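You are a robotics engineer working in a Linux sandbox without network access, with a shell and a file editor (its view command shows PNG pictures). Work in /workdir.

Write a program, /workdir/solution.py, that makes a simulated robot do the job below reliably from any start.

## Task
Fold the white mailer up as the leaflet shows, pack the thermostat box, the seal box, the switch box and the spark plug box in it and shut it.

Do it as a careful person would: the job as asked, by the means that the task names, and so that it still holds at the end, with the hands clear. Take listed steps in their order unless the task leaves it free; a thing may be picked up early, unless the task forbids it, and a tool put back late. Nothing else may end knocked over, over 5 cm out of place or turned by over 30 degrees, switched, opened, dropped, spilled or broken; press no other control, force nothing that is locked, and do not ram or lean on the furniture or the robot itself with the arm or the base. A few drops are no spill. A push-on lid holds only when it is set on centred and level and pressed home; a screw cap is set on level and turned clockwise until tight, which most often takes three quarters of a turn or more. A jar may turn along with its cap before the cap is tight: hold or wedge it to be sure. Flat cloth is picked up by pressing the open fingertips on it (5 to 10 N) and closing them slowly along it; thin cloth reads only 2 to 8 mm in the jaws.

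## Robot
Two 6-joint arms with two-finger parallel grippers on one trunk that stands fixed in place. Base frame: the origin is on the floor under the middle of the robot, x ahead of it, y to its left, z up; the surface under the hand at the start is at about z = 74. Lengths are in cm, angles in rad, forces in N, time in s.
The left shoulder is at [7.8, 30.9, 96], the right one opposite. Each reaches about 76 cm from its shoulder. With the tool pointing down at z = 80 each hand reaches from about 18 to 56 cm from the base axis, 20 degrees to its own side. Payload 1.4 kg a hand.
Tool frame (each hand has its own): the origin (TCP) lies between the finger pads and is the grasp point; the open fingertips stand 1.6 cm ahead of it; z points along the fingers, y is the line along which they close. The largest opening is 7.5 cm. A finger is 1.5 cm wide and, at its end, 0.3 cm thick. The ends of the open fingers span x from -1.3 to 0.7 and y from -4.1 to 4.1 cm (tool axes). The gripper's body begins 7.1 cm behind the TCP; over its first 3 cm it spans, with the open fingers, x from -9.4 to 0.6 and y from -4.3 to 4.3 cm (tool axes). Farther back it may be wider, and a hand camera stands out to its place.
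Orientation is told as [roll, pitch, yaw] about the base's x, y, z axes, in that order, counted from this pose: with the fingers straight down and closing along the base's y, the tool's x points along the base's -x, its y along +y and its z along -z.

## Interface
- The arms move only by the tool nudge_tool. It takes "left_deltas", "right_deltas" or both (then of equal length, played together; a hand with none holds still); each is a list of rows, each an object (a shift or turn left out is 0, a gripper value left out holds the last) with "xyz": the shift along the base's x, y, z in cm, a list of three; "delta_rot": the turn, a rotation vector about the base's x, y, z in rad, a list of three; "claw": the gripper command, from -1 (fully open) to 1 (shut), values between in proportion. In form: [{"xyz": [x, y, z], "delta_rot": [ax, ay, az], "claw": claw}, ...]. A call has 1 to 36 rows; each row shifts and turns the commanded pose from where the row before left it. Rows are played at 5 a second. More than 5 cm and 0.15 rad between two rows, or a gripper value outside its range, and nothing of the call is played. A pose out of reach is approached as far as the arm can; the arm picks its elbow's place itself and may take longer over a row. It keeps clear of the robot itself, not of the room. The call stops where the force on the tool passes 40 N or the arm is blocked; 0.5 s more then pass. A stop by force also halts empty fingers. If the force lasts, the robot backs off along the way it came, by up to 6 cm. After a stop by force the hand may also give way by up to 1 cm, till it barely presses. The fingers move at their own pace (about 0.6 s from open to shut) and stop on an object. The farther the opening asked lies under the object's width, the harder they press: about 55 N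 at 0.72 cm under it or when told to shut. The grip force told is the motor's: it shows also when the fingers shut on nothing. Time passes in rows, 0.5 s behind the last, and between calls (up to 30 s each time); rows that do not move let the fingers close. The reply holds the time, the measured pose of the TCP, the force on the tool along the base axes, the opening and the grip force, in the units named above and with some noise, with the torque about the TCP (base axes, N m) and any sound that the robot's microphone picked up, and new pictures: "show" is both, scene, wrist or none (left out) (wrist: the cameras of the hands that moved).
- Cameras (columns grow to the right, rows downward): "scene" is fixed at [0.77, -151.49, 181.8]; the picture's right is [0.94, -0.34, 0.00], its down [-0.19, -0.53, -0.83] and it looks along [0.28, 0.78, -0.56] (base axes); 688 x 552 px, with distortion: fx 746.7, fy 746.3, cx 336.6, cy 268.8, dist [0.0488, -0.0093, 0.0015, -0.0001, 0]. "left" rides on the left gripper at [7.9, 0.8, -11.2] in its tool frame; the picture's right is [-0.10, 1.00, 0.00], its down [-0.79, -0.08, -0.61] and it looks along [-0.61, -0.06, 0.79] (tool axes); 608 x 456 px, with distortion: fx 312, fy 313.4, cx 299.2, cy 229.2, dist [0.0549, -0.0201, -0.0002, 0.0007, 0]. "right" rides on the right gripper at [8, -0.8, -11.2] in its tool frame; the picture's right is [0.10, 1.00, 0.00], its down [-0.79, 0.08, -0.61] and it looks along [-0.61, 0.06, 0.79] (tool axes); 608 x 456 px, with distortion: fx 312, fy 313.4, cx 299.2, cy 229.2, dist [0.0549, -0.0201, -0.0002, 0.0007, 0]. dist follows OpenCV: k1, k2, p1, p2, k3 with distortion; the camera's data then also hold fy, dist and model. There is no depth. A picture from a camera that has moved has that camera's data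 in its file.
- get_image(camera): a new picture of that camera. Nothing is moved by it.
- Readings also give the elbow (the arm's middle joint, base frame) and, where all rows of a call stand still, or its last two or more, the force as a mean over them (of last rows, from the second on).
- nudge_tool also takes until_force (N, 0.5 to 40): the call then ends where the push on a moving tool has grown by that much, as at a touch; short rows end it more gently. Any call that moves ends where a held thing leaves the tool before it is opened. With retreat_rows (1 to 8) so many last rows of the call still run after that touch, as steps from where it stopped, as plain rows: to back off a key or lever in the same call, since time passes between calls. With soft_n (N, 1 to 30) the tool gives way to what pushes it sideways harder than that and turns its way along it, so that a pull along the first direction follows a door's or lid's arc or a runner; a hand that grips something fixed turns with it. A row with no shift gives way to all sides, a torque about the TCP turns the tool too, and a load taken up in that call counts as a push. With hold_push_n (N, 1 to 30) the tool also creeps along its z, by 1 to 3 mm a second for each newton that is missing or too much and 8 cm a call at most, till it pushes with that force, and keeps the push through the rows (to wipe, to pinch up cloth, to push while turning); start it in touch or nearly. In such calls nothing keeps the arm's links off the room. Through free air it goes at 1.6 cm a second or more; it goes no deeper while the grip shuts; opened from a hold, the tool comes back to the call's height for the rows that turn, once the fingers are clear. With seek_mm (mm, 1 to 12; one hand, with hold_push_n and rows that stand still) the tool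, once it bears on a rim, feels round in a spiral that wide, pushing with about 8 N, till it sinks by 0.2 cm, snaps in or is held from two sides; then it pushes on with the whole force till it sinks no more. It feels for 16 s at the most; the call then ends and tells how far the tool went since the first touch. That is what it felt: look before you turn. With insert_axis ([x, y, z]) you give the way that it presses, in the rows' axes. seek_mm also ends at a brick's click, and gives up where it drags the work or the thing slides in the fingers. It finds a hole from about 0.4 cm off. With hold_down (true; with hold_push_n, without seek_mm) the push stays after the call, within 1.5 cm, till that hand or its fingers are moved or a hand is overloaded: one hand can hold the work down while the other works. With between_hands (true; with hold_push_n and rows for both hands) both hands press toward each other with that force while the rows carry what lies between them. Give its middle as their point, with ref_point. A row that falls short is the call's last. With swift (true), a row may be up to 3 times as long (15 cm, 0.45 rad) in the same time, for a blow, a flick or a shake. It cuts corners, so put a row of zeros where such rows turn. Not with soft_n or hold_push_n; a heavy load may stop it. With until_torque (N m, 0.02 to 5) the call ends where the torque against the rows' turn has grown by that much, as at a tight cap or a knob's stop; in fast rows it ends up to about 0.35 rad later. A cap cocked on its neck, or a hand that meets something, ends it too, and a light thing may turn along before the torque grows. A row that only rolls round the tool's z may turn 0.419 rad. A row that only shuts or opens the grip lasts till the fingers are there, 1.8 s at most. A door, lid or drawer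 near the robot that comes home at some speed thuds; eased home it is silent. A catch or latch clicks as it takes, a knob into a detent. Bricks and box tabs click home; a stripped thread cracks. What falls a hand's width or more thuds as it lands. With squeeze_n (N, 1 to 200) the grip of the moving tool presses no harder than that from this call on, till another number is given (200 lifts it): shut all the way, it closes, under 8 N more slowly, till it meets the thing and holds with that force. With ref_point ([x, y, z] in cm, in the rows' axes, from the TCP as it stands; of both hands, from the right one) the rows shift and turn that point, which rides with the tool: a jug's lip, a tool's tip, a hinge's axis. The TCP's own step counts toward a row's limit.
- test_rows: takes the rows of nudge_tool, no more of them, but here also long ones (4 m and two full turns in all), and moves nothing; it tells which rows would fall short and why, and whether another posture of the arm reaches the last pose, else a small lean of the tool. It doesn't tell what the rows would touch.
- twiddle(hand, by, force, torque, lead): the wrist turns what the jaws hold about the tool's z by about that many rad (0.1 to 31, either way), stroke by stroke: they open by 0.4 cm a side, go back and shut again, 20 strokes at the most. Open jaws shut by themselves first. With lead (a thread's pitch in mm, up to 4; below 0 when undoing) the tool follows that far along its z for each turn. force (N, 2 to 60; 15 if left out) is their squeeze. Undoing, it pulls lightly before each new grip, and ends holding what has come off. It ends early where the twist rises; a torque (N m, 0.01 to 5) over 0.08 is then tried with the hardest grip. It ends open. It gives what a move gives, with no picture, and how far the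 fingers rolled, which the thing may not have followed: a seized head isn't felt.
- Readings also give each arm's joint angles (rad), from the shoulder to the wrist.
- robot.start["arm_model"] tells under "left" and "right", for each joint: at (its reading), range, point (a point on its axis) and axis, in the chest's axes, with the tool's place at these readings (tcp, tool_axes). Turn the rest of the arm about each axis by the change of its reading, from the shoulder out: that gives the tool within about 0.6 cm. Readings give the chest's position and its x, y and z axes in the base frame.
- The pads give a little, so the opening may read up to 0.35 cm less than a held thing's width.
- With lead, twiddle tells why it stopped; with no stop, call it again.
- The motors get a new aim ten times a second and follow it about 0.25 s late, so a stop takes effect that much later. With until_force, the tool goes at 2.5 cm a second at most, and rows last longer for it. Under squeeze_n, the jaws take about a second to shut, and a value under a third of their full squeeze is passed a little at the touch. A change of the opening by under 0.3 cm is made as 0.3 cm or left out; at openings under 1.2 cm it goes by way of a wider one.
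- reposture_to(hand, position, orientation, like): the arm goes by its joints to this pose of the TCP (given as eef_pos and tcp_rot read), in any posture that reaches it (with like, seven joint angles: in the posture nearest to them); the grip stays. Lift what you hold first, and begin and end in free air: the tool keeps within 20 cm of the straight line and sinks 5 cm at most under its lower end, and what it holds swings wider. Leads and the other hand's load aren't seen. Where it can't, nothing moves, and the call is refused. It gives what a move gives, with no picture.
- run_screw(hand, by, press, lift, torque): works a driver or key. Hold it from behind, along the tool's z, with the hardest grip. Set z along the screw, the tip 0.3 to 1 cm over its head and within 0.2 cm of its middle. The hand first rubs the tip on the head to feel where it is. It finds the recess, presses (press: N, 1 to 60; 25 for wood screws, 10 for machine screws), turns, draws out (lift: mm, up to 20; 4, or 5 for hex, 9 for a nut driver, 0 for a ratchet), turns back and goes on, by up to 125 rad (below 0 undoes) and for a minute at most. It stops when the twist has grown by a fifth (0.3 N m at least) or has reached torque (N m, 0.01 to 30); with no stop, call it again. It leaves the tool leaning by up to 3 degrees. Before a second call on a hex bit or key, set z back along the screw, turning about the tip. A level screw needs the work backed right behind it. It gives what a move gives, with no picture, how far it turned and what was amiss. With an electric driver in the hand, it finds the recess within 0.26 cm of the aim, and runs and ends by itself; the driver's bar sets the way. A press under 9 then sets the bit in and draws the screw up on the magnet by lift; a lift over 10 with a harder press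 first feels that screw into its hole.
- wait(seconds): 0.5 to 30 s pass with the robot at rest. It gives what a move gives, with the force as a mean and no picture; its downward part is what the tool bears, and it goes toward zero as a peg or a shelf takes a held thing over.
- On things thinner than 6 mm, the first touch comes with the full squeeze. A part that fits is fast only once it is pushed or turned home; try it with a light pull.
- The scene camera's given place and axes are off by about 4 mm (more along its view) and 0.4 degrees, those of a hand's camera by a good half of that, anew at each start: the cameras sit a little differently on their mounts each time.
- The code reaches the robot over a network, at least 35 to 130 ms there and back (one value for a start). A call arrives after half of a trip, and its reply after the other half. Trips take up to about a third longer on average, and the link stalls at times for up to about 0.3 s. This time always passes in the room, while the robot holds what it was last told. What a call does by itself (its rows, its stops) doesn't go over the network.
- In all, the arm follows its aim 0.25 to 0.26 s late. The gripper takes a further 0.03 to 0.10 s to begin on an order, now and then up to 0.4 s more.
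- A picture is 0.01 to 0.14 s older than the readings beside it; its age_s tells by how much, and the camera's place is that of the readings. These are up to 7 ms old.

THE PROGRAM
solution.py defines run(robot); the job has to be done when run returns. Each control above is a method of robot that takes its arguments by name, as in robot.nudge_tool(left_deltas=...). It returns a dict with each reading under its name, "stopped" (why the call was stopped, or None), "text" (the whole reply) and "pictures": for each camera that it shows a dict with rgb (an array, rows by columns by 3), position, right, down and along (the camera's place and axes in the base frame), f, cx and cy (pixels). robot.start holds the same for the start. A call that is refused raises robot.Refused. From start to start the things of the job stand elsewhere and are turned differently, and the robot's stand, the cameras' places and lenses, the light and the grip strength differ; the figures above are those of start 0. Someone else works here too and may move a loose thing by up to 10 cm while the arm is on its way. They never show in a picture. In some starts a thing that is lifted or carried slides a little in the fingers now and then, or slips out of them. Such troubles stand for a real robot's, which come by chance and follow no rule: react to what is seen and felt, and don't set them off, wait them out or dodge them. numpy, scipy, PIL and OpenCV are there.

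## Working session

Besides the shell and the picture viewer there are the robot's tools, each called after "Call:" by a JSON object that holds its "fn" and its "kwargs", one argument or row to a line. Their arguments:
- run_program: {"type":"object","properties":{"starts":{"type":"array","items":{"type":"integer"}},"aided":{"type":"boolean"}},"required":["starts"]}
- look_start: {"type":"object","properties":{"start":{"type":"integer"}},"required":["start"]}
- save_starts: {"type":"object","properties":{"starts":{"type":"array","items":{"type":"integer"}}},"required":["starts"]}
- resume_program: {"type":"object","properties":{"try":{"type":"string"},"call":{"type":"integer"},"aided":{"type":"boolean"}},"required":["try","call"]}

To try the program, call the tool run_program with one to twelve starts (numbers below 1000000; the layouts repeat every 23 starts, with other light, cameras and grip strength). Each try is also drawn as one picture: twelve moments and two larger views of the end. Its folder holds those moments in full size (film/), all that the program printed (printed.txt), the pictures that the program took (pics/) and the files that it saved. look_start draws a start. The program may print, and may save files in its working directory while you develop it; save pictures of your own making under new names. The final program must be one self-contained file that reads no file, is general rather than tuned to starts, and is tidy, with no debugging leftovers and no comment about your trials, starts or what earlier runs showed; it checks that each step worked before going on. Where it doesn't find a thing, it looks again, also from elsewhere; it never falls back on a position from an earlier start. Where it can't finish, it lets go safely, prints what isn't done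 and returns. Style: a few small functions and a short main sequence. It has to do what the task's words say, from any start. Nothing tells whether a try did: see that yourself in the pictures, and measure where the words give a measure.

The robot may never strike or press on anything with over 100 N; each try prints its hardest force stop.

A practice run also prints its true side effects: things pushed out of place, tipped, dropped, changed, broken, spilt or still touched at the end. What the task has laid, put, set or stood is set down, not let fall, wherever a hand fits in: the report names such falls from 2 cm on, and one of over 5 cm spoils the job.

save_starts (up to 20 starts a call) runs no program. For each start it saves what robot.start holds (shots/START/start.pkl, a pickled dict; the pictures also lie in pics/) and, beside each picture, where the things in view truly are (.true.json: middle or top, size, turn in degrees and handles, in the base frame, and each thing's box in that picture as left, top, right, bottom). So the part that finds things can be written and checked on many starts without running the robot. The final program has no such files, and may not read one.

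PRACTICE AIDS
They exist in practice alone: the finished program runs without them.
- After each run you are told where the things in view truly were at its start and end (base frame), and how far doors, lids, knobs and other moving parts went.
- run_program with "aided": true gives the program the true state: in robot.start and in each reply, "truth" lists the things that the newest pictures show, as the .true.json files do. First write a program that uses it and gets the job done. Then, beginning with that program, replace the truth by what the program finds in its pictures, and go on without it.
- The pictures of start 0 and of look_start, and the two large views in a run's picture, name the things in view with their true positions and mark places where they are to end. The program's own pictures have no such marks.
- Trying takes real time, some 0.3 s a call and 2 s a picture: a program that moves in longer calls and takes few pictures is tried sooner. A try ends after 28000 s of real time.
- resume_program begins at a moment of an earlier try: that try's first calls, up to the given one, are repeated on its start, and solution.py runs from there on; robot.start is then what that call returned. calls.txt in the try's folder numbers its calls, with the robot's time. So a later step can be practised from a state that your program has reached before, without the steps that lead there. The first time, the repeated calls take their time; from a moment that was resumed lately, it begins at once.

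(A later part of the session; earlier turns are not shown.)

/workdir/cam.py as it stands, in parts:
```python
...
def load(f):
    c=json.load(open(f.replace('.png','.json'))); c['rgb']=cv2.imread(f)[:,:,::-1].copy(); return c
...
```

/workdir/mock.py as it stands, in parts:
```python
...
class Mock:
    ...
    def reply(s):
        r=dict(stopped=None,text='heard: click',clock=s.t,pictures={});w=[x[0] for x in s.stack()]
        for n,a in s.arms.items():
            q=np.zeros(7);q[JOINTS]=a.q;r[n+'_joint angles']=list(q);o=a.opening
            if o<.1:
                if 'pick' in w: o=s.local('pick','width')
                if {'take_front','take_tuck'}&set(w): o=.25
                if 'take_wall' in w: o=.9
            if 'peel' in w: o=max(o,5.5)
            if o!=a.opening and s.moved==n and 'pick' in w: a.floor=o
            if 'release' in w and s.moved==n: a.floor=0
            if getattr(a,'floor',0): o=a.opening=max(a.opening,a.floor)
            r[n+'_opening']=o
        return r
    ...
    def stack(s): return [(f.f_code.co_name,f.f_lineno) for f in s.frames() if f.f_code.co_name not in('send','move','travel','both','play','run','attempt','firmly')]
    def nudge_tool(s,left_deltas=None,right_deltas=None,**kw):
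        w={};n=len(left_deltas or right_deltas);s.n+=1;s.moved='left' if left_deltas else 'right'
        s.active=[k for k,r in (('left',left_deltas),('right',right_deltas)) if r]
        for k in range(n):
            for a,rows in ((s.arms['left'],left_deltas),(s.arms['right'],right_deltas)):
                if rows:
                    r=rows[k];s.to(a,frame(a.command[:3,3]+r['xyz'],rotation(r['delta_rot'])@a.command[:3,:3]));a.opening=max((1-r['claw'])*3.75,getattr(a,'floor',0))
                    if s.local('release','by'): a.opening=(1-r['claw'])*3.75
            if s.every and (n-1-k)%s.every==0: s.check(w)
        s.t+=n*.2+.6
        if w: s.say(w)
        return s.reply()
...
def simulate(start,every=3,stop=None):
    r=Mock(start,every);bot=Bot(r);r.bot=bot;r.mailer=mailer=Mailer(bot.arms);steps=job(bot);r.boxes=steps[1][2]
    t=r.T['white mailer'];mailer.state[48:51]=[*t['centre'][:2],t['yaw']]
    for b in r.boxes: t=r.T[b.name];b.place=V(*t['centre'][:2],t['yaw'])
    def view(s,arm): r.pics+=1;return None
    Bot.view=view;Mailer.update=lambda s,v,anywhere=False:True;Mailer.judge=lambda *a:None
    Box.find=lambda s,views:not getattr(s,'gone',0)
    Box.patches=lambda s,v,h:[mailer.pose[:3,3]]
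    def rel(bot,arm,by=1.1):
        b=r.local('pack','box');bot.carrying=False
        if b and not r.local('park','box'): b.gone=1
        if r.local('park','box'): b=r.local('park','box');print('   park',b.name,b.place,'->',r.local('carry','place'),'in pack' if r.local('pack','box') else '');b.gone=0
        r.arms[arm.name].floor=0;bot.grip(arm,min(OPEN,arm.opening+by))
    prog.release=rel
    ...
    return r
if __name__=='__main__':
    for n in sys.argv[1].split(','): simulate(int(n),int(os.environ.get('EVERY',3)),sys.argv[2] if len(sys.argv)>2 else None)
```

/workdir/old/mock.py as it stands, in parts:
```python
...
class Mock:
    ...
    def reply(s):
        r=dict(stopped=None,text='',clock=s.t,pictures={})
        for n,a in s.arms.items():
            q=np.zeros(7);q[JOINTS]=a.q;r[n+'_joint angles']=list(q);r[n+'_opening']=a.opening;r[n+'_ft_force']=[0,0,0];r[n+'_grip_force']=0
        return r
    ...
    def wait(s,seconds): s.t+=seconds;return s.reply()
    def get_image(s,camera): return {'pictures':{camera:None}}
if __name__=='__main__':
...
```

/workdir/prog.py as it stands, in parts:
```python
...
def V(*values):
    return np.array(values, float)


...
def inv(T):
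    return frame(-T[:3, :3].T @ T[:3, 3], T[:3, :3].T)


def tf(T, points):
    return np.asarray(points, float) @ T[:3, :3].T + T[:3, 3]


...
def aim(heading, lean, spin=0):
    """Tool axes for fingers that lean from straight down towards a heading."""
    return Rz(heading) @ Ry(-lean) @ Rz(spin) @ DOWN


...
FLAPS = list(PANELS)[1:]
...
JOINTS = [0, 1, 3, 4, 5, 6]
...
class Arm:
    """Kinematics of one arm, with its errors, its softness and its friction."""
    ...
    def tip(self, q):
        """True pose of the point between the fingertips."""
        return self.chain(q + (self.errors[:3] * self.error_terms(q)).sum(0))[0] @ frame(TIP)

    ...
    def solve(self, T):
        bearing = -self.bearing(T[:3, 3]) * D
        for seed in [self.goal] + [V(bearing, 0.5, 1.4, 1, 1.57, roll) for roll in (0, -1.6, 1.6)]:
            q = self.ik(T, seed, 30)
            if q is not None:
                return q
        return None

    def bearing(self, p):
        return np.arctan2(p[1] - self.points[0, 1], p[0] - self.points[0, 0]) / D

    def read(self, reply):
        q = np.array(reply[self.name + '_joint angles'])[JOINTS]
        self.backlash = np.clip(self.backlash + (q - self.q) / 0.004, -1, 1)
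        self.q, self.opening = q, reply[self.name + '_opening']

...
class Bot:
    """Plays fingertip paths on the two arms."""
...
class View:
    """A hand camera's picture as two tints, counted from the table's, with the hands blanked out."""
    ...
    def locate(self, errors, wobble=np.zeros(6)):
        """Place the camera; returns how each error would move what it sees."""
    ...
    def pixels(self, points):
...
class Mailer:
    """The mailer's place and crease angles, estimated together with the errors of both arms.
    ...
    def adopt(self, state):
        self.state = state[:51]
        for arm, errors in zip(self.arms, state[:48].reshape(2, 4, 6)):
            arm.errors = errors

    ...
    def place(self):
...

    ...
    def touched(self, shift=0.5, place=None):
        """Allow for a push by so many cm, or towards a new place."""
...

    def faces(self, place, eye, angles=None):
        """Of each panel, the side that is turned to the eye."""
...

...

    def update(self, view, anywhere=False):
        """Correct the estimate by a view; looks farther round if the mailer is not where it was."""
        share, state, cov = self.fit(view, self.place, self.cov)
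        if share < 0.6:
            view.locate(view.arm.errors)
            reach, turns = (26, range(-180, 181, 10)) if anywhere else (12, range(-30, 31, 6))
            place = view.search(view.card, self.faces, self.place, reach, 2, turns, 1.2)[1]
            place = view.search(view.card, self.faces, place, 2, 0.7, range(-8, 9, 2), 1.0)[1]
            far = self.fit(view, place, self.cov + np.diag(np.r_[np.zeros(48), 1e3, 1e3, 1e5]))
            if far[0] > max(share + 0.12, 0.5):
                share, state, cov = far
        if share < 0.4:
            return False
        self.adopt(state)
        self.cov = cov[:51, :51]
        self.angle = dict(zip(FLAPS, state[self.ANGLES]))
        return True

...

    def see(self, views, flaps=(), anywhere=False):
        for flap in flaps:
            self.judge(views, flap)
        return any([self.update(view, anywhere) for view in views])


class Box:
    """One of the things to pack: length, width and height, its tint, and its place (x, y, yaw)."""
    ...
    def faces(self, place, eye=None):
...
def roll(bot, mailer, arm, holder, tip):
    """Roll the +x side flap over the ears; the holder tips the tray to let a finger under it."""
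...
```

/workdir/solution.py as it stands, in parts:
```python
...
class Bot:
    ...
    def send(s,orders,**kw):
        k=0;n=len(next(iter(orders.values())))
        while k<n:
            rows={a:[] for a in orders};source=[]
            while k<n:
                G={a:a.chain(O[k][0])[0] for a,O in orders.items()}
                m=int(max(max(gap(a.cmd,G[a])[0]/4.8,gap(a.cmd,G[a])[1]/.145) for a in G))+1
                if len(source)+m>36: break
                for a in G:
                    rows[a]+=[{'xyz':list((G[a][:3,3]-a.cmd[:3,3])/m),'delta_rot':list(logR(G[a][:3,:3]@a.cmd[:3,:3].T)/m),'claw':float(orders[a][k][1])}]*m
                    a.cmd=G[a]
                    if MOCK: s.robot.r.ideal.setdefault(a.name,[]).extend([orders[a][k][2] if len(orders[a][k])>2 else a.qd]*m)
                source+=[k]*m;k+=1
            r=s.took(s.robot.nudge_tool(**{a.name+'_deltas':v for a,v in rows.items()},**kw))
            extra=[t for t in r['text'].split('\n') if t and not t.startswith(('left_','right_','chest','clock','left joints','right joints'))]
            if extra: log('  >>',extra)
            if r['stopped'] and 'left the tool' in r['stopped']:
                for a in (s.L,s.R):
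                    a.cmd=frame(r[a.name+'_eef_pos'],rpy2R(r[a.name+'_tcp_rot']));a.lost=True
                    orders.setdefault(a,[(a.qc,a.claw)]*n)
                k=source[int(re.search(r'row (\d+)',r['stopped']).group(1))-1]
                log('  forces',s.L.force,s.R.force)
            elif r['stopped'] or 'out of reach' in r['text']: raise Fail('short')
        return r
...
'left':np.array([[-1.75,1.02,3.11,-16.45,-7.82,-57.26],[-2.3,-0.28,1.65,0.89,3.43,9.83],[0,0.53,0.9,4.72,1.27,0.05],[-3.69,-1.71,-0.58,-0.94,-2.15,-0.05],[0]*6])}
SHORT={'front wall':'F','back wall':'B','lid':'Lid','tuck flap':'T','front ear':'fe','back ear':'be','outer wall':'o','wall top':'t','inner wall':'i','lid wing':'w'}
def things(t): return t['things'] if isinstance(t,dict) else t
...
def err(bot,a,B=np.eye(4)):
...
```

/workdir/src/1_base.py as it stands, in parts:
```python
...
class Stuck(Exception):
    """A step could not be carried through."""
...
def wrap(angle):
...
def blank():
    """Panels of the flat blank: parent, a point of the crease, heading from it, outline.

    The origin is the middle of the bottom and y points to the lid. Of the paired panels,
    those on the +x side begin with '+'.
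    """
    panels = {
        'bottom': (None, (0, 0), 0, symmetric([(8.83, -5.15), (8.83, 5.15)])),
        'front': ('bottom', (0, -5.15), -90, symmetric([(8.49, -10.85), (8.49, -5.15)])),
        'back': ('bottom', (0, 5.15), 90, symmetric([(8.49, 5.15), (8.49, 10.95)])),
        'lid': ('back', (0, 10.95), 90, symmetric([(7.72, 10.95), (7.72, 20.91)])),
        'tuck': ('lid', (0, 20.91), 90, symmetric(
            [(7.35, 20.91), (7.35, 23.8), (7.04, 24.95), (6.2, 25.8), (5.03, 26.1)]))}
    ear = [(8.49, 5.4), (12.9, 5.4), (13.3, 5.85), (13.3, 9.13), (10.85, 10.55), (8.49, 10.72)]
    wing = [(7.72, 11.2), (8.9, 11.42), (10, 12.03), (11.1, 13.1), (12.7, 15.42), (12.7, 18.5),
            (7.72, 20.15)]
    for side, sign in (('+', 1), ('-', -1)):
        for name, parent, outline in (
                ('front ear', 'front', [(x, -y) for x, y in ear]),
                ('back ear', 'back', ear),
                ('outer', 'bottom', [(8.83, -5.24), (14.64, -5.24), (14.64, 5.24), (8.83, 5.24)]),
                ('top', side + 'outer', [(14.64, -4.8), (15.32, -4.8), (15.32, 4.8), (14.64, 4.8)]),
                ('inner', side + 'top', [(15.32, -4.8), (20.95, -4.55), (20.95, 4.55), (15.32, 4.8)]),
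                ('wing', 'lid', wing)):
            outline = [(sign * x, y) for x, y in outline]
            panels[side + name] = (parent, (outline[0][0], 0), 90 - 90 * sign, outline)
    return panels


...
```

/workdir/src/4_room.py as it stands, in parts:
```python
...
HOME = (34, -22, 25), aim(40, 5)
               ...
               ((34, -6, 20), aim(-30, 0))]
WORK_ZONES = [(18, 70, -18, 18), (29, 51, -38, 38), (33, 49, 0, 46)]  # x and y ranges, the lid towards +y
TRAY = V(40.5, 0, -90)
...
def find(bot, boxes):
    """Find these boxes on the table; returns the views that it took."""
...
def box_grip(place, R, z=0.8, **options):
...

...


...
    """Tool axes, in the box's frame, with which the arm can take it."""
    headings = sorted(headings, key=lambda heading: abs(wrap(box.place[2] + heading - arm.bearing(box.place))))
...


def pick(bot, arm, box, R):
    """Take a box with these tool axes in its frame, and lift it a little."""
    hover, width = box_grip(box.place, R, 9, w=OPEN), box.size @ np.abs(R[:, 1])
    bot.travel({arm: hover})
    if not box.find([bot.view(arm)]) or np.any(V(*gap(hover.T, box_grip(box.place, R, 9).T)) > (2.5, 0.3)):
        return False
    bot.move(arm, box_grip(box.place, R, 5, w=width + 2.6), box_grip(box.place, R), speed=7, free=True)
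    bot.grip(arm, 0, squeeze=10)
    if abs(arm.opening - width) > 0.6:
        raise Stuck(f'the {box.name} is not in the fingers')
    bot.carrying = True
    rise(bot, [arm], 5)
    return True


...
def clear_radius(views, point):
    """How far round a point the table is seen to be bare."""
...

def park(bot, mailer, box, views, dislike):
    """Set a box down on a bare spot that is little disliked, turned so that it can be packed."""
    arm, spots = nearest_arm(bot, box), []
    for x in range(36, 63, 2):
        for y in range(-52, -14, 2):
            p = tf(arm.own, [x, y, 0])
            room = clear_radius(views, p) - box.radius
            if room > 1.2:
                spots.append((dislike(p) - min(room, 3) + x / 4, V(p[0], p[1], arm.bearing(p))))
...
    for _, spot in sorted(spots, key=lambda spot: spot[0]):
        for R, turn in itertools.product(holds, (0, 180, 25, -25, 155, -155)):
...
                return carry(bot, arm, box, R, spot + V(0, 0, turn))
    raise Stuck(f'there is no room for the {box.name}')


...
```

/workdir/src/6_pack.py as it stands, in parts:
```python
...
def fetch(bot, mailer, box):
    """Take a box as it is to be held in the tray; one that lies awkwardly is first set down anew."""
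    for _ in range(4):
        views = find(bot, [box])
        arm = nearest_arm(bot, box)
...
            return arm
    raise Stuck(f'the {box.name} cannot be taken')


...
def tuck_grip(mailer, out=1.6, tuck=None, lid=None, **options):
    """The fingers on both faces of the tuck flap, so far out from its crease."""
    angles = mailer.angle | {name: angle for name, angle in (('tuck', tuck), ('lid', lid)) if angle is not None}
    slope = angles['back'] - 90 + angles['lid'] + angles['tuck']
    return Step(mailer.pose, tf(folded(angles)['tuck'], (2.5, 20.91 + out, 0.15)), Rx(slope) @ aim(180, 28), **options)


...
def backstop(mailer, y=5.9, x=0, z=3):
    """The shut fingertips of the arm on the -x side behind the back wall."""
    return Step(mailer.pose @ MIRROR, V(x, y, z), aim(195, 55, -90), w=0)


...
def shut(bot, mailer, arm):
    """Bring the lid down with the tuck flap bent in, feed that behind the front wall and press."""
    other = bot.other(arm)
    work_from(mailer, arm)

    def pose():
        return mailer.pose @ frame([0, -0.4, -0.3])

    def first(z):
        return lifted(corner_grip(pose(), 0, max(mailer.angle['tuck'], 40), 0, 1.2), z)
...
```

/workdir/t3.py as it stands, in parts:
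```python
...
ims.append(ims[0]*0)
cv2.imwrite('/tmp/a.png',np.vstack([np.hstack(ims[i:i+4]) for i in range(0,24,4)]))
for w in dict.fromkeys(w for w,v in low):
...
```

```bash
cd /workdir; python3 - <<'EOF'
p='/workdir/src/4_room.py';s=open(p).read()
a=s.index('def reaches(');b=s.index('def pick(')
s=s[:a]+'''def reaches(arm, mailer, place, R):
    """Whether the arm gets to a box here, with its camera clear of the trunk and of a standing lid."""
    x, y, _ = tf(box_grip(place, R).T, [9, 0, -13.5])
    return (x > 19.5 and (abs(y) > 18 or mailer.angle['back'] < 35)
            and all(arm.solve(box_grip(place, R, z).T) is not None for z in (0.8, 9.5)))


def grasps(arm, mailer, box, leans, headings=(0, 180)):
    """Tool axes, in the box's frame, with which the arm can take it."""
    headings = sorted(headings, key=lambda heading: abs(wrap(box.place[2] + heading - arm.bearing(box.place))))
    holds = [aim(heading, lean) for lean in leans for heading in headings]
    return [R for R in holds if reaches(arm, mailer, box.place, R)]


'''+s[b:]
s=s.replace("def park(bot, box, views, dislike)","def park(bot, mailer, box, views, dislike)")
s=s.replace("holds = list(grasps(arm, box, (25, 40, 10), (0, 180, 90, 270) if box.size[0] < 6.5 else (0, 180)))","holds = grasps(arm, mailer, box, (25, 40, 10, -5), (0, 180, 90, 270) if box.size[0] < 6.5 else (0, 180))")
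s=s.replace("""            if reaches(arm, spot, aim(wrap(2 * turn) / 2, box.lean)) and reaches(arm, spot + V(0, 0, turn), R):
""","""            if (reaches(arm, mailer, spot + V(0, 0, turn), R)
                    and reaches(arm, mailer, spot, aim(wrap(2 * turn) / 2, box.lean))):
""")
s=s.replace("park(bot, box, views, lambda","park(bot, mailer, box, views, lambda")
s=s.replace("WORK_ZONES = [(18, 65, -14, 14)","WORK_ZONES = [(18, 70, -18, 18)")
open(p,'w').write(s)
p='/workdir/src/6_pack.py';s=open(p).read()
s=s.replace("""        R = next(grasps(arm, box, [box.lean]), None)
        if R is None:
            park(bot, box, views, lambda p: 100 * (abs(p[1]) < 27))
        elif pick(bot, arm, box, R):""","""        holds = grasps(arm, mailer, box, [box.lean])
        if not holds:
            park(bot, mailer, box, views, lambda p: 100 * (abs(p[1]) < 27))
        elif pick(bot, arm, box, holds[0]):""")
open(p,'w').write(s)
EOF
cat > dev.py <<'EOF'


# ======== development wrapper
import sys, pickle, base64, zlib, time as _time, traceback
np.set_printoptions(precision=2, suppress=True, linewidth=200)
RESUME = None
STOP = ''
DEV = {}
SHORT = {'front wall':'F','back wall':'B','lid':'Lid','tuck flap':'T','front ear':'fe','back ear':'be','outer wall':'o','wall top':'t','inner wall':'i','lid wing':'w'}
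MINE = {'front':'F','back':'B','lid':'Lid','tuck':'T','front ear':'fe','back ear':'be','outer':'o','top':'t','inner':'i','wing':'w'}
def log(*a):
    with open('log.txt', 'a') as f: print(*a, file=f)
def where():
    f = sys._getframe(); o = []
    while f:
        if f.f_code.co_filename == where.__code__.co_filename and f.f_lineno < log.__code__.co_firstlineno and f.f_code.co_name not in ('send','move','both','play','run','attempt','firmly','view','see','<listcomp>','<lambda>','update'):
            o.append('%s:%d' % (f.f_code.co_name, f.f_lineno))
        f = f.f_back
    return '>'.join(o[::-1])
class Counted:
    def __init__(s, robot):
        s.r = robot; s.n = 0; s.Refused = robot.Refused; s.start = robot.start; s.T = {}; s.shown = {}; s.clock = 0; s.note(robot.start)
    def note(s, r):
        t = r.get('truth') or []; s.fresh = set()
        for x in (t['things'] if isinstance(t, dict) else t):
            n = x['name']
            if 'now' in x and n.startswith('white'):
                n = n[13:]; pre = ''
                if n.startswith(('left', 'right')): pre = n[0].upper(); n = n.split(' ', 1)[1]
                s.T[pre + SHORT[n]] = x['now']; s.fresh.add(pre + SHORT[n])
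            elif 'centre' in x and 'yaw' in x:
                k = 'M' if n == 'white mailer' else n.split()[0][:6]
                s.T[k] = V(*x['centre'][:2], x['yaw'], x['centre'][2] - 74, x['tilt']); s.fresh.add(k)
    def changes(s):
        o = []
        for k, v in s.T.items():
            old = s.shown.get(k)
            if np.ndim(v):
                if old is None or np.any(np.abs(v - old) > (.25, .25, 1.5, .25, 1.5)): o.append('%s(%.1f %.1f %.0f z%.1f t%.0f)' % (k, *v)); s.shown[k] = v
            elif abs(v - (old or 0)) >= 3: o.append('%s=%.0f' % (k, v)); s.shown[k] = v
        return ' '.join(o)
    def __getattr__(s, k):
        def f(*a, **kw):
            s.n += 1; r = getattr(s.r, k)(*a, **kw); s.note(r); s.clock = r.get('clock', s.clock)
            extra = [t for t in r.get('text', '').split('\n') if t and k != 'get_image' and not t.startswith(('left_', 'right_', 'chest', 'clock', 'left joints', 'right joints'))]
            o = ''
            if 'bot' in DEV and k == 'nudge_tool':
                B = DEV['mailer'].pose
                for arm in DEV['bot'].arms:
                    if arm.name + '_deltas' in kw:
                        q = np.array(r[arm.name + '_joint angles'])[JOINTS]; p = tf(inv(B), arm.tip(q)[:3, 3]); g = tf(inv(B), arm.tip(arm.goal)[:3, 3])
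                        o += ' %s(%.1f %.1f %.1f)e(%.1f %.1f %.1f)F(%.0f %.0f %.0f)o%.2f' % (arm.name[0].upper(), *p, *(p - g), *(B[:3, :3].T @ r[arm.name + '_ft_force']), r[arm.name + '_opening'])
            if k != 'get_image': log('%d t%.0f %s%s |' % (s.n, s.clock, where(), o), s.changes(), '>>' + str(extra) if extra else '')
            return r
        return f
_view = Bot.view
def view(self, arm):
    picture = self.robot.get_image(camera=arm.name)['pictures'][arm.name]
    v = View(arm, picture); v.n = self.robot.n; M = DEV['mailer']
    with open('views.pkl', 'ab') as f:
        pickle.dump(dict(n=v.n, arm=arm.name, q=arm.q, backlash=arm.backlash, where=where(), T=dict(self.robot.T), fresh=self.robot.fresh, cam={k: x for k, x in picture.items() if k != 'rgb'},
                         mailer={k: x for k, x in M.__dict__.items() if k != 'arms'}), f)
    return v
Bot.view = view
def true_angle(M, name):
    T = DEV['bot'].robot.T
    if name[0] in '+-': return T.get('RL'[(name[0] == '+') != (M.mirror[0, 0] > 0)] + MINE[name[1:]])
    return T.get(MINE[name])
_fit, _update, _find, _judge = Mailer.fit, Mailer.update, Box.find, Mailer.judge
def fit(self, *a):
    r = _fit(self, *a); DEV.setdefault('shares', []).append('%.2f' % r[0]); return r
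def update(self, v, anywhere=False):
    t0 = _time.process_time(); DEV['shares'] = []; ok = _update(self, v, anywhere); T = DEV['bot'].robot.T
    e = self.place - T['M'][:3] if 'M' in T else self.place.copy(); e[2] = wrap(e[2])
    bad = ' '.join('%s %.0f/%.0f' % (n, self.angle[n], true_angle(self, n)) for n in FLAPS if true_angle(self, n) is not None and abs(self.angle[n] - true_angle(self, n)) > 4)
    log('%d   see %s %s %s %s err(%.2f %.2f %.1f) sd %.2f cpu %.1f' % (v.n, v.arm.name[0], where(), '/'.join(DEV['shares']), 'ok' if ok else 'NO', *e, np.sqrt(self.cov[48, 48] + self.cov[49, 49]), _time.process_time() - t0), bad)
    return ok
def find_box(self, views):
    t0 = _time.process_time(); ok = _find(self, views); t = DEV['bot'].robot.T.get(self.name.split()[0][:6])
    e = self.place - t[:3] if t is not None else self.place.copy(); e[2] = wrap(2 * e[2]) / 2
    log('%d   box %s %s %s err(%.2f %.2f %.0f) cpu %.1f' % (views[-1].n, self.name[:6], where(), 'ok' if ok else 'NO', *e, _time.process_time() - t0))
    return ok
def judge(self, views, flap):
    a = self.angle[flap]; _judge(self, views, flap)
    if self.angle[flap] != a: log('  JUDGE', flap, round(a), '->', self.angle[flap], 'true', true_angle(self, flap))
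Mailer.fit, Mailer.update, Box.find, Mailer.judge = fit, update, find_box, judge
_stuck = Stuck.__init__
def stuck(self, *a): log('STUCK', where(), *a); _stuck(self, *a)
Stuck.__init__ = stuck
_run, _job, _attempt, _Bot, _Mailer = run, job, attempt, Bot.__init__, Mailer.__init__
class Done(Exception): pass
def bot_init(self, robot): _Bot(self, robot); DEV['bot'] = self
def mailer_init(self, arms): _Mailer(self, arms); DEV['mailer'] = self
Bot.__init__, Mailer.__init__ = bot_init, mailer_init
def job(bot):
    steps = _job(bot); DEV['steps'] = list(steps); DEV['boxes'] = steps[1][2]; ck = DEV.get('ck')
    if ck:
        for arm, d in zip(bot.arms, ck['arms']): arm.__dict__.update(d)
        DEV['mailer'].__dict__.update(ck['mailer']); bot.reply = ck['reply']; bot.robot.T.update(ck['T'])
        for box, p in zip(DEV['boxes'], ck['boxes']): box.place = p
        steps = steps[[s[0] for s in steps].index(ck['name']):]
    return steps
def attempt(bot, mailer, step, *arguments):
    k, name = next((k, s[0]) for k, s in enumerate(DEV['steps']) if s[1] is step and all(a is b for a, b in zip(s[2:], arguments)) and not DEV.get(k))
    DEV[k] = True
    slim = lambda r: {k: v for k, v in r.items() if k not in ('truth', 'text', 'pictures')}
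    start = dict(slim(bot.robot.start), text='', pictures={n: {k: v for k, v in p.items() if k != 'rgb'} for n, p in bot.robot.start['pictures'].items()})
    pickle.dump(dict(name=name, n=bot.robot.n, start=start, reply=slim(bot.reply), arms=[a.__dict__ for a in bot.arms], T=bot.robot.T,
                     mailer={k: v for k, v in mailer.__dict__.items() if k != 'arms'}, boxes=[b.place for b in DEV['boxes']]), open('ck%02d.pkl' % k, 'wb'))
    if STOP and STOP in name: raise Done()
    log('## %d %s (call %d)' % (k, name, bot.robot.n))
    def noted(*a):
        r = step(*a)
        if r is not None and not r: log('NOT OK', name)
        return r
    _attempt(bot, mailer, noted, *arguments)
def run(robot):
    robot = Counted(robot)
    if RESUME:
        ck = DEV['ck'] = pickle.loads(zlib.decompress(base64.b64decode(RESUME))); robot.start = ck['start']; robot.n = ck['n']
    try:
        _run(robot); log('END')
    except Done: log('STOPPED')
    except Exception: log('CRASH', traceback.format_exc()); print(traceback.format_exc())
EOF
sed -i 's/if step(bot, mailer, \*arguments) is not False:/if step(bot, mailer, *arguments) in (None, True):/' src/7_main.py
./build; EVERY=4 python3 mock.py 0,4,11,22 2>&1 | grep -v brace | cut -c1-170 | uniq; STOP='fold the first' ./build dev
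```

```text
   park thermostat box [61.3 17.5  8. ] -> [54.  44.  16.3] 
   park seal box [ 56.7  28.8 -98. ] -> [36. 44. 25.] in pack
start 0 time 671 calls 302 pics 110 place [ 40.5   0.  -90. ]
   park switch box [ 37.8 -31.7 127. ] -> [ 36.  -50.  -33.7] 
   park seal box [ 36.1  10.7 -91. ] -> [36. 44. 25.] 
   park thermostat box [40.1 29.8 40. ] -> [48.  44.  18.4] 
   park spark plug box [  30.8  -39.3 -169. ] -> [ 54.  -46.  161.6] 
start 4 time 718 calls 323 pics 120 place [ 40.5   0.  -90. ]
   park spark plug box [  32.8  -33.3 -158. ] -> [ 56.  -36.  173.2] 
   park thermostat box [ 29.9  34.8 179. ] -> [36. 44. 25.] 
   park seal box [ 44.3  32.7 -87. ] -> [48.  44.  18.4] 
start 11 time 703 calls 315 pics 119 place [ 40.5   0.  -90. ]
   park thermostat box [53.8 26.8 74. ] -> [36. 44. 25.] 
   park seal box [  44.3   39.5 -109. ] -> [54.  44.  16.3] 
   park spark plug box [ 42.8 -41.9 103. ] -> [ 54.  -46.  161.6] 
   park switch box [ 25.2 -36.2  12. ] -> [ 36.  -48.  -30.9] in pack
start 22 time 712 calls 322 pics 120 place [ 40.5   0.  -90. ]
```

Call:
{"fn": "run_program", "kwargs": {
  "starts": [9,0,14],
  "aided": true
}}

```text
start 9: the program ran to its end; ended at 3 s after 3 calls; force stops 0; side effects: none; picture: runs/050_start9/film.png
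truly, at the start (base frame, cm): white mailer middle [39.4, -4.5, 74.1], turned -91.0 degrees; thermostat box middle [35.1, 28.5, 75.3], turned 165.0 degrees; white mailer inside top [39.8, -4.5, 74.3], turned -91.0 degrees; seal box middle [52.8, 32.2, 74.9], turned -61.0 degrees; switch box middle [40.7, -30.8, 75.3], turned 60.0 degrees; spark plug box middle [45.7, -41.7, 75.1], turned 151.0 degrees; white mailer right front ear middle [31.3, -15.0, 74.1], turned to -0.0 degrees (shut 90.0, open 0.0); white mailer front wall middle [31.4, -4.3, 74.1], turned to 0.0 degrees (shut 90.0, open 0.0); white mailer right outer wall middle [39.2, -16.2, 74.1], turned to -0.0 degrees (shut 90.0, open 0.0); white mailer right wall top middle [39.1, -19.4, 74.1], turned to -0.0 degrees (shut 90.0, open 0.0); white mailer right inner wall middle [39.0, -22.6, 74.1], turned to -0.0 degrees (shut 90.0, open 0.0); white mailer right back ear middle [47.1, -15.4, 74.1], turned to 0.0 degrees (shut 90.0, open 0.0); white mailer back wall middle [47.5, -4.7, 74.1], turned to -0.0 degrees (shut 90.0, open 0.0); white mailer left front ear middle [31.8, 6.5, 74.1], turned to -0.0 degrees (shut 90.0, open 0.0); white mailer left outer wall middle [39.7, 7.3, 74.1], turned to -0.0 degrees (shut 90.0, open 0.0); white mailer left wall top middle [39.8, 10.5, 74.1], turned to -0.0 degrees (shut 90.0, open 0.0)
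truly, at the end (base frame, cm): white mailer middle [39.4, -4.5, 74.1], turned -91.0 degrees; thermostat box middle [35.1, 28.5, 75.3], turned 165.0 degrees; white mailer inside top [39.8, -4.5, 74.3], turned -91.0 degrees; seal box middle [52.8, 32.2, 74.9], turned -61.0 degrees; switch box middle [40.7, -30.8, 75.3], turned 60.0 degrees; spark plug box middle [45.7, -41.7, 75.1], turned 151.0 degrees; white mailer right inner wall middle [39.0, -22.6, 74.1], turned to -0.0 degrees (shut 90.0, open 0.0); white mailer right wall top middle [39.1, -19.4, 74.1], turned to -0.0 degrees (shut 90.0, open 0.0); white mailer right front ear middle [31.3, -15.0, 74.1], turned to -0.0 degrees (shut 90.0, open 0.0); white mailer right outer wall middle [39.2, -16.2, 74.1], turned to -0.0 degrees (shut 90.0, open 0.0); white mailer left inner wall middle [39.9, 13.7, 74.1], turned to -0.0 degrees (shut 90.0, open 0.0); white mailer left wall top middle [39.8, 10.5, 74.1], turned to -0.0 degrees (shut 90.0, open 0.0); white mailer right back ear middle [47.1, -15.4, 74.1], turned to 0.0 degrees (shut 90.0, open 0.0); white mailer left front ear middle [31.8, 6.5, 74.1], turned to -0.0 degrees (shut 90.0, open 0.0); white mailer left outer wall middle [39.7, 7.3, 74.1], turned to -0.0 degrees (shut 90.0, open 0.0); white mailer front wall middle [31.4, -4.3, 74.1], turned to 0.0 degrees (shut 90.0, open 0.0)
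truly, parts that move: white mailer right front ear turns from 90 (shut) to 0 (open) degrees: -0 at the start, -0 to -0 on the way, -0 at the end; white mailer front wall turns from 90 (shut) to 0 (open) degrees: 0 at the start, 0 to 0 on the way, 0 at the end; white mailer right outer wall turns from 90 (shut) to 0 (open) degrees: -0 at the start, -0 to -0 on the way, -0 at the end; white mailer right wall top turns from 90 (shut) to 0 (open) degrees: -0 at the start, -0 to -0 on the way, -0 at the end; white mailer right inner wall turns from 90 (shut) to 0 (open) degrees: -0 at the start, -0 to -0 on the way, -0 at the end; white mailer right back ear turns from 90 (shut) to 0 (open) degrees: 0 at the start, 0 to 0 on the way, 0 at the end; white mailer back wall turns from 90 (shut) to 0 (open) degrees: -0 at the start, -0 to -0 on the way, -0 at the end; white mailer left front ear turns from 90 (shut) to 0 (open) degrees: -0 at the start, -0 to -0 on the way, -0 at the end
Traceback (most recent call last):
  File "solution.py", line 1585, in run
    _run(robot); log('END')
    ~~~~^^^^^^^
  File "solution.py", line 1460, in run
    attempt(bot, mailer, *steps[0][1:])
    ~~~~~~~^^^^^^^^^^^^^^^^^^^^^^^^^^^^
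  File "solution.py", line 1579, in attempt
    _attempt(bot, mailer, noted, *arguments)
    ~~~~~~~~^^^^^^^^^^^^^^^^^^^^^^^^^^^^^^^^
  File "solution.py", line 1426, in attempt
    if step(bot, mailer, *arguments) in (None, True):
       ~~~~^^^^^^^^^^^^^^^^^^^^^^^^^
  File "solution.py", line 1576, in noted
    r = step(*a)
  File "solution.py", line 807, in survey
    look(bot, mailer)
    ~~~~^^^^^^^^^^^^^
  File "solution.py", line 789, in look
    if mailer.see(views, flaps, anywhere=pose is not HOME):
       ~~~~~~~~~~^^^^^^^^^^^^^^^^^^^^^^^^^^^^^^^^^^^^^^^^^
  File "solution.py", line 719, in see
    return any([self.update(view, anywhere) for view in views])
                ~~~~~~~~~~~^^^^^^^^^^^^^^^^
  File "solution.py", line 1538, in update
    bad = ' '.join('%s %.0f/%.0f' % (n, self.angle[n], true_angle(self, n)) for n in FLAPS if true_angle(self, n) is not None and abs(self.angle[n] - true_angle(self, n)) > 4)
  File "solution.py", line 1538, in <genexpr>
    bad = ' '.join('%s %.0f/%.0f' % (n, self.angle[n], true_angle(self, n)) for n in FLAPS if true_angle(self, n) is not None and abs(self.angle[n] - true_angle(self, n)) > 4)
                                                                                              ~~~~~~~~~~^^^^^^^^^
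  File "solution.py", line 1530, in true_angle
    if name[0] in '+-': return T.get('RL'[(name[0] == '+') != (M.mirror[0, 0] > 0)] + MINE[name[1:]])
                                     ~~~~^^^^^^^^^^^^^^^^^^^^^^^^^^^^^^^^^^^^^^^^^^
TypeError: string indices must be integers, not 'numpy.bool'

start 0: the program ran to its end; ended at 3 s after 3 calls; force stops 0; side effects: none; picture: runs/050_start0/film.png
truly, at the start (base frame, cm): white mailer middle [48.7, -4.3, 74.1], turned 39.0 degrees; thermostat box middle [61.3, 17.5, 75.3], turned 8.0 degrees; white mailer inside top [48.4, -4.0, 74.3], turned 39.0 degrees; seal box middle [56.7, 28.8, 74.9], turned -98.0 degrees; switch box middle [51.9, -43.5, 75.3], turned -19.0 degrees; spark plug box middle [41.0, -53.7, 75.1], turned -59.0 degrees; white mailer left inner wall middle [34.6, -15.8, 74.1], turned to -0.0 degrees (shut 90.0, open 0.0); white mailer left wall top middle [37.1, -13.8, 74.1], turned to -0.0 degrees (shut 90.0, open 0.0); white mailer left outer wall middle [39.6, -11.8, 74.1], turned to -0.0 degrees (shut 90.0, open 0.0); white mailer left front ear middle [45.4, -17.2, 74.1], turned to -0.0 degrees (shut 90.0, open 0.0); white mailer left back ear middle [35.4, -5.0, 74.1], turned to 0.0 degrees (shut 90.0, open 0.0); white mailer left lid wing middle [31.0, 1.8, 74.1], turned to 0.0 degrees (shut 90.0, open 0.0); white mailer front wall middle [53.7, -10.5, 74.1], turned to 0.0 degrees (shut 90.0, open 0.0); white mailer back wall middle [43.6, 1.9, 74.1], turned to -0.0 degrees (shut 90.0, open 0.0); white mailer tuck flap middle [33.8, 13.8, 74.1], turned to -0.0 degrees (shut 90.0, open 0.0); white mailer lid middle [38.6, 8.0, 74.1], turned to -0.0 degrees (shut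 90.0, open 0.0)
truly, at the end (base frame, cm): white mailer middle [48.7, -4.3, 74.1], turned 39.0 degrees; thermostat box middle [61.3, 17.5, 75.3], turned 8.0 degrees; white mailer inside top [48.4, -4.0, 74.3], turned 39.0 degrees; seal box middle [56.7, 28.8, 74.9], turned -98.0 degrees; switch box middle [51.9, -43.5, 75.3], turned -19.0 degrees; spark plug box middle [41.0, -53.7, 75.1], turned -59.0 degrees; white mailer left inner wall middle [34.6, -15.8, 74.1], turned to -0.0 degrees (shut 90.0, open 0.0); white mailer left wall top middle [37.1, -13.8, 74.1], turned to -0.0 degrees (shut 90.0, open 0.0); white mailer tuck flap middle [33.8, 13.8, 74.1], turned to -0.0 degrees (shut 90.0, open 0.0); white mailer left outer wall middle [39.6, -11.8, 74.1], turned to -0.0 degrees (shut 90.0, open 0.0); white mailer left front ear middle [45.4, -17.2, 74.1], turned to -0.0 degrees (shut 90.0, open 0.0); white mailer right lid wing middle [46.2, 14.3, 74.1], turned to 0.0 degrees (shut 90.0, open 0.0); white mailer lid middle [38.6, 8.0, 74.1], turned to -0.0 degrees (shut 90.0, open 0.0); white mailer left back ear middle [35.4, -5.0, 74.1], turned to 0.0 degrees (shut 90.0, open 0.0); white mailer left lid wing middle [31.0, 1.8, 74.1], turned to 0.0 degrees (shut 90.0, open 0.0); white mailer front wall middle [53.7, -10.5, 74.1], turned to 0.0 degrees (shut 90.0, open 0.0)
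truly, parts that move: white mailer left inner wall turns from 90 (shut) to 0 (open) degrees: -0 at the start, -0 to -0 on the way, -0 at the end; white mailer left wall top turns from 90 (shut) to 0 (open) degrees: -0 at the start, -0 to -0 on the way, -0 at the end; white mailer left outer wall turns from 90 (shut) to 0 (open) degrees: -0 at the start, -0 to -0 on the way, -0 at the end; white mailer left front ear turns from 90 (shut) to 0 (open) degrees: -0 at the start, -0 to -0 on the way, -0 at the end; white mailer left back ear turns from 90 (shut) to 0 (open) degrees: 0 at the start, 0 to 0 on the way, 0 at the end; white mailer left lid wing turns from 90 (shut) to 0 (open) degrees: 0 at the start, 0 to 0 on the way, 0 at the end; white mailer front wall turns from 90 (shut) to 0 (open) degrees: 0 at the start, 0 to 0 on the way, 0 at the end; white mailer back wall turns from 90 (shut) to 0 (open) degrees: -0 at the start, -0 to -0 on the way, -0 at the end
Traceback (most recent call last):
  File "solution.py", line 1585, in run
    _run(robot); log('END')
    ~~~~^^^^^^^
  File "solution.py", line 1460, in run
    attempt(bot, mailer, *steps[0][1:])
    ~~~~~~~^^^^^^^^^^^^^^^^^^^^^^^^^^^^
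  File "solution.py", line 1579, in attempt
    _attempt(bot, mailer, noted, *arguments)
    ~~~~~~~~^^^^^^^^^^^^^^^^^^^^^^^^^^^^^^^^
  File "solution.py", line 1426, in attempt
    if step(bot, mailer, *arguments) in (None, True):
       ~~~~^^^^^^^^^^^^^^^^^^^^^^^^^
  File "solution.py", line 1576, in noted
    r = step(*a)
  File "solution.py", line 807, in survey
    look(bot, mailer)
    ~~~~^^^^^^^^^^^^^
  File "solution.py", line 789, in look
    if mailer.see(views, flaps, anywhere=pose is not HOME):
       ~~~~~~~~~~^^^^^^^^^^^^^^^^^^^^^^^^^^^^^^^^^^^^^^^^^
  File "solution.py", line 719, in see
    return any([self.update(view, anywhere) for view in views])
                ~~~~~~~~~~~^^^^^^^^^^^^^^^^
  File "solution.py", line 1538, in update
    bad = ' '.join('%s %.0f/%.0f' % (n, self.angle[n], true_angle(self, n)) for n in FLAPS if true_angle(self, n) is not None and abs(self.angle[n] - true_angle(self, n)) > 4)
  File "solution.py", line 1538, in <genexpr>
    bad = ' '.join('%s %.0f/%.0f' % (n, self.angle[n], true_angle(self, n)) for n in FLAPS if true_angle(self, n) is not None and abs(self.angle[n] - true_angle(self, n)) > 4)
                                                                                              ~~~~~~~~~~^^^^^^^^^
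  File "solution.py", line 1530, in true_angle
    if name[0] in '+-': return T.get('RL'[(name[0] == '+') != (M.mirror[0, 0] > 0)] + MINE[name[1:]])
                                     ~~~~^^^^^^^^^^^^^^^^^^^^^^^^^^^^^^^^^^^^^^^^^^
TypeError: string indices must be integers, not 'numpy.bool'

start 14: the program ran to its end; ended at 3 s after 3 calls; force stops 0; side effects: none; picture: runs/050_start14/film.png
truly, at the start (base frame, cm): white mailer middle [49.8, 8.1, 74.1], turned 179.0 degrees; thermostat box middle [64.9, 26.3, 75.3], turned -122.0 degrees; white mailer inside top [49.8, 7.7, 74.3], turned 179.0 degrees; seal box middle [46.7, 40.5, 74.9], turned 47.0 degrees; switch box middle [53.3, -39.1, 75.3], turned -143.0 degrees; spark plug box middle [57.4, -27.2, 75.1], turned -175.0 degrees; white mailer right inner wall middle [31.6, 8.6, 74.1], turned to -0.0 degrees (shut 90.0, open 0.0); white mailer right wall top middle [34.8, 8.5, 74.1], turned to -0.0 degrees (shut 90.0, open 0.0); white mailer right front ear middle [39.2, 16.3, 74.1], turned to -0.0 degrees (shut 90.0, open 0.0); white mailer right outer wall middle [38.0, 8.4, 74.1], turned to -0.0 degrees (shut 90.0, open 0.0); white mailer right back ear middle [38.8, 0.5, 74.1], turned to 0.0 degrees (shut 90.0, open 0.0); white mailer front wall middle [50.0, 16.1, 74.1], turned to 0.0 degrees (shut 90.0, open 0.0); white mailer right lid wing middle [39.6, -7.6, 74.1], turned to 0.0 degrees (shut 90.0, open 0.0); white mailer back wall middle [49.6, 0.0, 74.1], turned to -0.0 degrees (shut 90.0, open 0.0); white mailer lid middle [49.4, -7.8, 74.1], turned to -0.0 degrees (shut 90.0, open 0.0); white mailer left front ear middle [60.7, 15.8, 74.1], turned to -0.0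 degrees (shut 90.0, open 0.0)
truly, at the end (base frame, cm): white mailer middle [49.8, 8.1, 74.1], turned 179.0 degrees; thermostat box middle [64.9, 26.3, 75.3], turned -122.0 degrees; white mailer inside top [49.8, 7.7, 74.3], turned 179.0 degrees; seal box middle [46.7, 40.5, 74.9], turned 47.0 degrees; switch box middle [53.3, -39.1, 75.3], turned -143.0 degrees; spark plug box middle [57.4, -27.2, 75.1], turned -175.0 degrees; white mailer right front ear middle [39.2, 16.3, 74.1], turned to -0.0 degrees (shut 90.0, open 0.0); white mailer right wall top middle [34.8, 8.5, 74.1], turned to -0.0 degrees (shut 90.0, open 0.0); white mailer right inner wall middle [31.6, 8.6, 74.1], turned to -0.0 degrees (shut 90.0, open 0.0); white mailer right outer wall middle [38.0, 8.4, 74.1], turned to -0.0 degrees (shut 90.0, open 0.0); white mailer right lid wing middle [39.6, -7.6, 74.1], turned to 0.0 degrees (shut 90.0, open 0.0); white mailer tuck flap middle [49.2, -15.3, 74.1], turned to -0.0 degrees (shut 90.0, open 0.0); white mailer front wall middle [50.0, 16.1, 74.1], turned to 0.0 degrees (shut 90.0, open 0.0); white mailer lid middle [49.4, -7.8, 74.1], turned to -0.0 degrees (shut 90.0, open 0.0); white mailer right back ear middle [38.8, 0.5, 74.1], turned to 0.0 degrees (shut 90.0, open 0.0); white mailer back wall middle [49.6, 0.0, 74.1], turned to -0.0 degrees (shut 90.0, open 0.0)
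truly, parts that move: white mailer right inner wall turns from 90 (shut) to 0 (open) degrees: -0 at the start, -0 to -0 on the way, -0 at the end; white mailer right wall top turns from 90 (shut) to 0 (open) degrees: -0 at the start, -0 to -0 on the way, -0 at the end; white mailer right front ear turns from 90 (shut) to 0 (open) degrees: -0 at the start, -0 to -0 on the way, -0 at the end; white mailer right outer wall turns from 90 (shut) to 0 (open) degrees: -0 at the start, -0 to -0 on the way, -0 at the end; white mailer right back ear turns from 90 (shut) to 0 (open) degrees: 0 at the start, 0 to 0 on the way, 0 at the end; white mailer front wall turns from 90 (shut) to 0 (open) degrees: 0 at the start, 0 to 0 on the way, 0 at the end; white mailer right lid wing turns from 90 (shut) to 0 (open) degrees: 0 at the start, 0 to 0 on the way, 0 at the end; white mailer back wall turns from 90 (shut) to 0 (open) degrees: -0 at the start, -0 to -0 on the way, -0 at the end
Traceback (most recent call last):
  File "solution.py", line 1585, in run
    _run(robot); log('END')
    ~~~~^^^^^^^
  File "solution.py", line 1460, in run
    attempt(bot, mailer, *steps[0][1:])
    ~~~~~~~^^^^^^^^^^^^^^^^^^^^^^^^^^^^
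  File "solution.py", line 1579, in attempt
    _attempt(bot, mailer, noted, *arguments)
    ~~~~~~~~^^^^^^^^^^^^^^^^^^^^^^^^^^^^^^^^
  File "solution.py", line 1426, in attempt
    if step(bot, mailer, *arguments) in (None, True):
       ~~~~^^^^^^^^^^^^^^^^^^^^^^^^^
  File "solution.py", line 1576, in noted
    r = step(*a)
  File "solution.py", line 807, in survey
    look(bot, mailer)
    ~~~~^^^^^^^^^^^^^
  File "solution.py", line 789, in look
    if mailer.see(views, flaps, anywhere=pose is not HOME):
       ~~~~~~~~~~^^^^^^^^^^^^^^^^^^^^^^^^^^^^^^^^^^^^^^^^^
  File "solution.py", line 719, in see
    return any([self.update(view, anywhere) for view in views])
                ~~~~~~~~~~~^^^^^^^^^^^^^^^^
  File "solution.py", line 1538, in update
    bad = ' '.join('%s %.0f/%.0f' % (n, self.angle[n], true_angle(self, n)) for n in FLAPS if true_angle(self, n) is not None and abs(self.angle[n] - true_angle(self, n)) > 4)
  File "solution.py", line 1538, in <genexpr>
    bad = ' '.join('%s %.0f/%.0f' % (n, self.angle[n], true_angle(self, n)) for n in FLAPS if true_angle(self, n) is not None and abs(self.angle[n] - true_angle(self, n)) > 4)
                                                                                              ~~~~~~~~~~^^^^^^^^^
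  File "solution.py", line 1530, in true_angle
    if name[0] in '+-': return T.get('RL'[(name[0] == '+') != (M.mirror[0, 0] > 0)] + MINE[name[1:]])
                                     ~~~~^^^^^^^^^^^^^^^^^^^^^^^^^^^^^^^^^^^^^^^^^^
TypeError: string indices must be integers, not 'numpy.bool'
```

```bash
cd /workdir; python3 - <<'EOF'
p='/workdir/dev.py';s=open(p).read()
s=s.replace("'RL'[(name[0] == '+') != (M.mirror[0, 0] > 0)]","'RL'[int((name[0] == '+') != (M.mirror[0, 0] > 0))]")
s=s.replace("def update(self, v, anywhere=False):","def update(self, v):").replace("_update(self, v, anywhere)","_update(self, v)")
open(p,'w').write(s)
p='/workdir/src/3_see.py';s=open(p).read()
s=s.replace("def update(self, view, anywhere=False):","def update(self, view):")
s=s.replace("            reach, turns = (26, range(-180, 181, 10)) if anywhere else","            lost = self.cov[48, 48] > 20 ** 2\n            reach, turns = (26, range(-180, 181, 10)) if lost else")
s=s.replace("def see(self, views, flaps=(), anywhere=False):","def see(self, views, flaps=()):").replace("self.update(view, anywhere)","self.update(view)")
open(p,'w').write(s)
p='/workdir/src/4_room.py';s=open(p).read()
s=s.replace("""        if mailer.see(views, flaps, anywhere=pose is not HOME):
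            return views
""","""        if mailer.see(views, flaps):
            return views
        mailer.touched(30)
""")
open(p,'w').write(s)
p='/workdir/mock.py';s=open(p).read()
s=s.replace("lambda s,v,anywhere=False:True","lambda s,v:True");open(p,'w').write(s)
EOF
STOP='fold the first' ./build dev; ls runs/050_start9 runs/050_start9/pics; cat > replay.py <<'EOF'
import sys,pickle,glob,cv2,json,os
import numpy as np
from prog import *
np.set_printoptions(precision=2,suppress=True,linewidth=200)
def records(run):
    out=[]
    with open(run+'/views.pkl','rb') as f:
        while True:
            try: out.append(pickle.load(f))
            except EOFError: return out
def start_of(run): return pickle.load(open(sorted(glob.glob(run+'/ck*.pkl'))[0],'rb'))['start']
def rgb_of(run,r,recs):
    files=sorted(f for f in glob.glob(run+'/pics/*.png') if not f.endswith('scene.png') and not os.path.basename(f).startswith('000'))
    files=files[-len(recs):]
    return cv2.imread(files[[x['n'] for x in recs].index(r['n'])])[:,:,::-1].copy()
def setup(run):
    st=start_of(run);arms=[Arm(st,n) for n in ('left','right')];return arms,Mailer(arms),records(run)
def view_of(run,r,recs,arms,M=None):
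    if M is not None:
        M.__dict__.update(pickle.loads(pickle.dumps(r['mailer'])));M.adopt(M.state)
    a=arms[r['arm']=='right'];a.q=r['q'];a.backlash=r['backlash'];rgb=rgb_of(run,r,recs);v=View(a,dict(r['cam'],rgb=rgb));v.rgb=rgb;return v
def draw(v,M,boxes=()):
    im=v.rgb[:,:,::-1].copy();v.locate(v.arm.errors)
    for f in M.faces(M.place,v.eye)+[f for b in boxes for f in b.faces(b.place)]:
        P=np.vstack([np.linspace(a,b,6) for a,b in zip(f,np.roll(f,-1,0))])
        cv2.polylines(im,[np.int32(v.pixels(P)*8)],True,(0,0,255),1,cv2.LINE_AA,3)
    return im
if __name__=='__main__':
    run=glob.glob('runs/'+sys.argv[1]+'*')[0];arms,M,recs=setup(run);ims=[]
    for n in map(int,sys.argv[2].split(',')):
        r=next(x for x in recs if x['n']==n);v=view_of(run,r,recs,arms,M);ok=M.update(v);im=draw(v,M)
        cv2.putText(im,'%d %s'%(n,ok),(5,20),0,.7,(0,255,255),2);ims.append(im)
        if 'CARD' in os.environ: ims.append(cv2.cvtColor(np.uint8(np.nan_to_num(np.clip(getattr(v,os.environ['CARD']),0,1)*255,nan=90)),cv2.COLOR_GRAY2BGR))
    k=2 if len(ims)<=4 else 3
    ims+=[ims[0]*0]*(-len(ims)%k);cv2.imwrite('/tmp/a.png',np.vstack([np.hstack(ims[i:i+k]) for i in range(0,len(ims),k)]))
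EOF
cat > t1.py <<'EOF'
from replay import *
import time
for run in sorted(glob.glob('runs/050*')):
    arms,M,recs=setup(run);vs=[view_of(run,r,recs,arms) for r in recs]
    t=time.time();print(M.see(vs),M.place,recs[0]['T']['M'],time.time()-t);M.see(vs,['back']);print(M.angle['back'])
    for b in job(type('B',(),dict(left=0,right=0)))[1][2]: print(b.name,b.find(vs),b.place,recs[0]['T'].get(b.name.split()[0][:6]))
    print(clear_radius(vs,V(55,-20,0)),clear_radius(vs,V(55,20,0)))
EOF
python3 t1.py
```

```text
runs/050_start9:
calls.txt
ck00.pkl
film
film.png
log.txt
pics
printed.txt
solution.py
views.pkl

runs/050_start9/pics:
000_left.json
000_left.png
000_right.json
000_right.png
000_scene.json
000_scene.png
002_left.json
002_left.png
003_right.json
003_right.png
True [48.65 -4.08 39.2 ] [48.7 -4.3 39.   0.1  0. ] 0.7022688388824463
0.08979212826998462
thermostat box True [61.43 17.49  8.  ] [61.3 17.5  8.   1.3  0. ]
switch box True [ 51.56 -42.47 -20.  ] [ 51.9 -43.5 -19.    1.3   0. ]
seal box True [57.   28.95 82.  ] [ 56.7  28.8 -98.    0.9   0. ]
spark plug box True [ 40.8  -52.34 -58.  ] [ 41.  -53.7 -59.    1.1   0. ]
6.0 3.5
True [  49.91    8.52 -181.14] [ 49.8   8.1 179.    0.1   0. ] 0.5537271499633789
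-0.058553364168211365
thermostat box True [65.21 26.47 60.  ] [  64.9   26.3 -122.     1.3    0. ]
switch box True [ 53.62 -38.69  38.  ] [  53.3  -39.1 -143.     1.3    0. ]
seal box True [46.79 40.71 48.  ] [46.7 40.5 47.   0.9  0. ]
spark plug box False [0. 0. 0.] [  57.4  -27.2 -175.     1.1    0. ]
2.5 1.0
True [ 39.49  -4.14 -91.02] [ 39.4  -4.5 -91.    0.1   0. ] 0.5091040134429932
-0.1538027451871486
thermostat box True [ 35.06  28.95 -18.  ] [ 35.1  28.5 165.    1.3   0. ]
switch box True [ 40.88 -30.26  60.  ] [ 40.7 -30.8  60.    1.3   0. ]
seal box True [ 52.71  32.31 -60.  ] [ 52.8  32.2 -61.    0.9   0. ]
spark plug box False [0. 0. 0.] [ 45.7 -41.7 151.    1.1   0. ]
3.5 10.5
```

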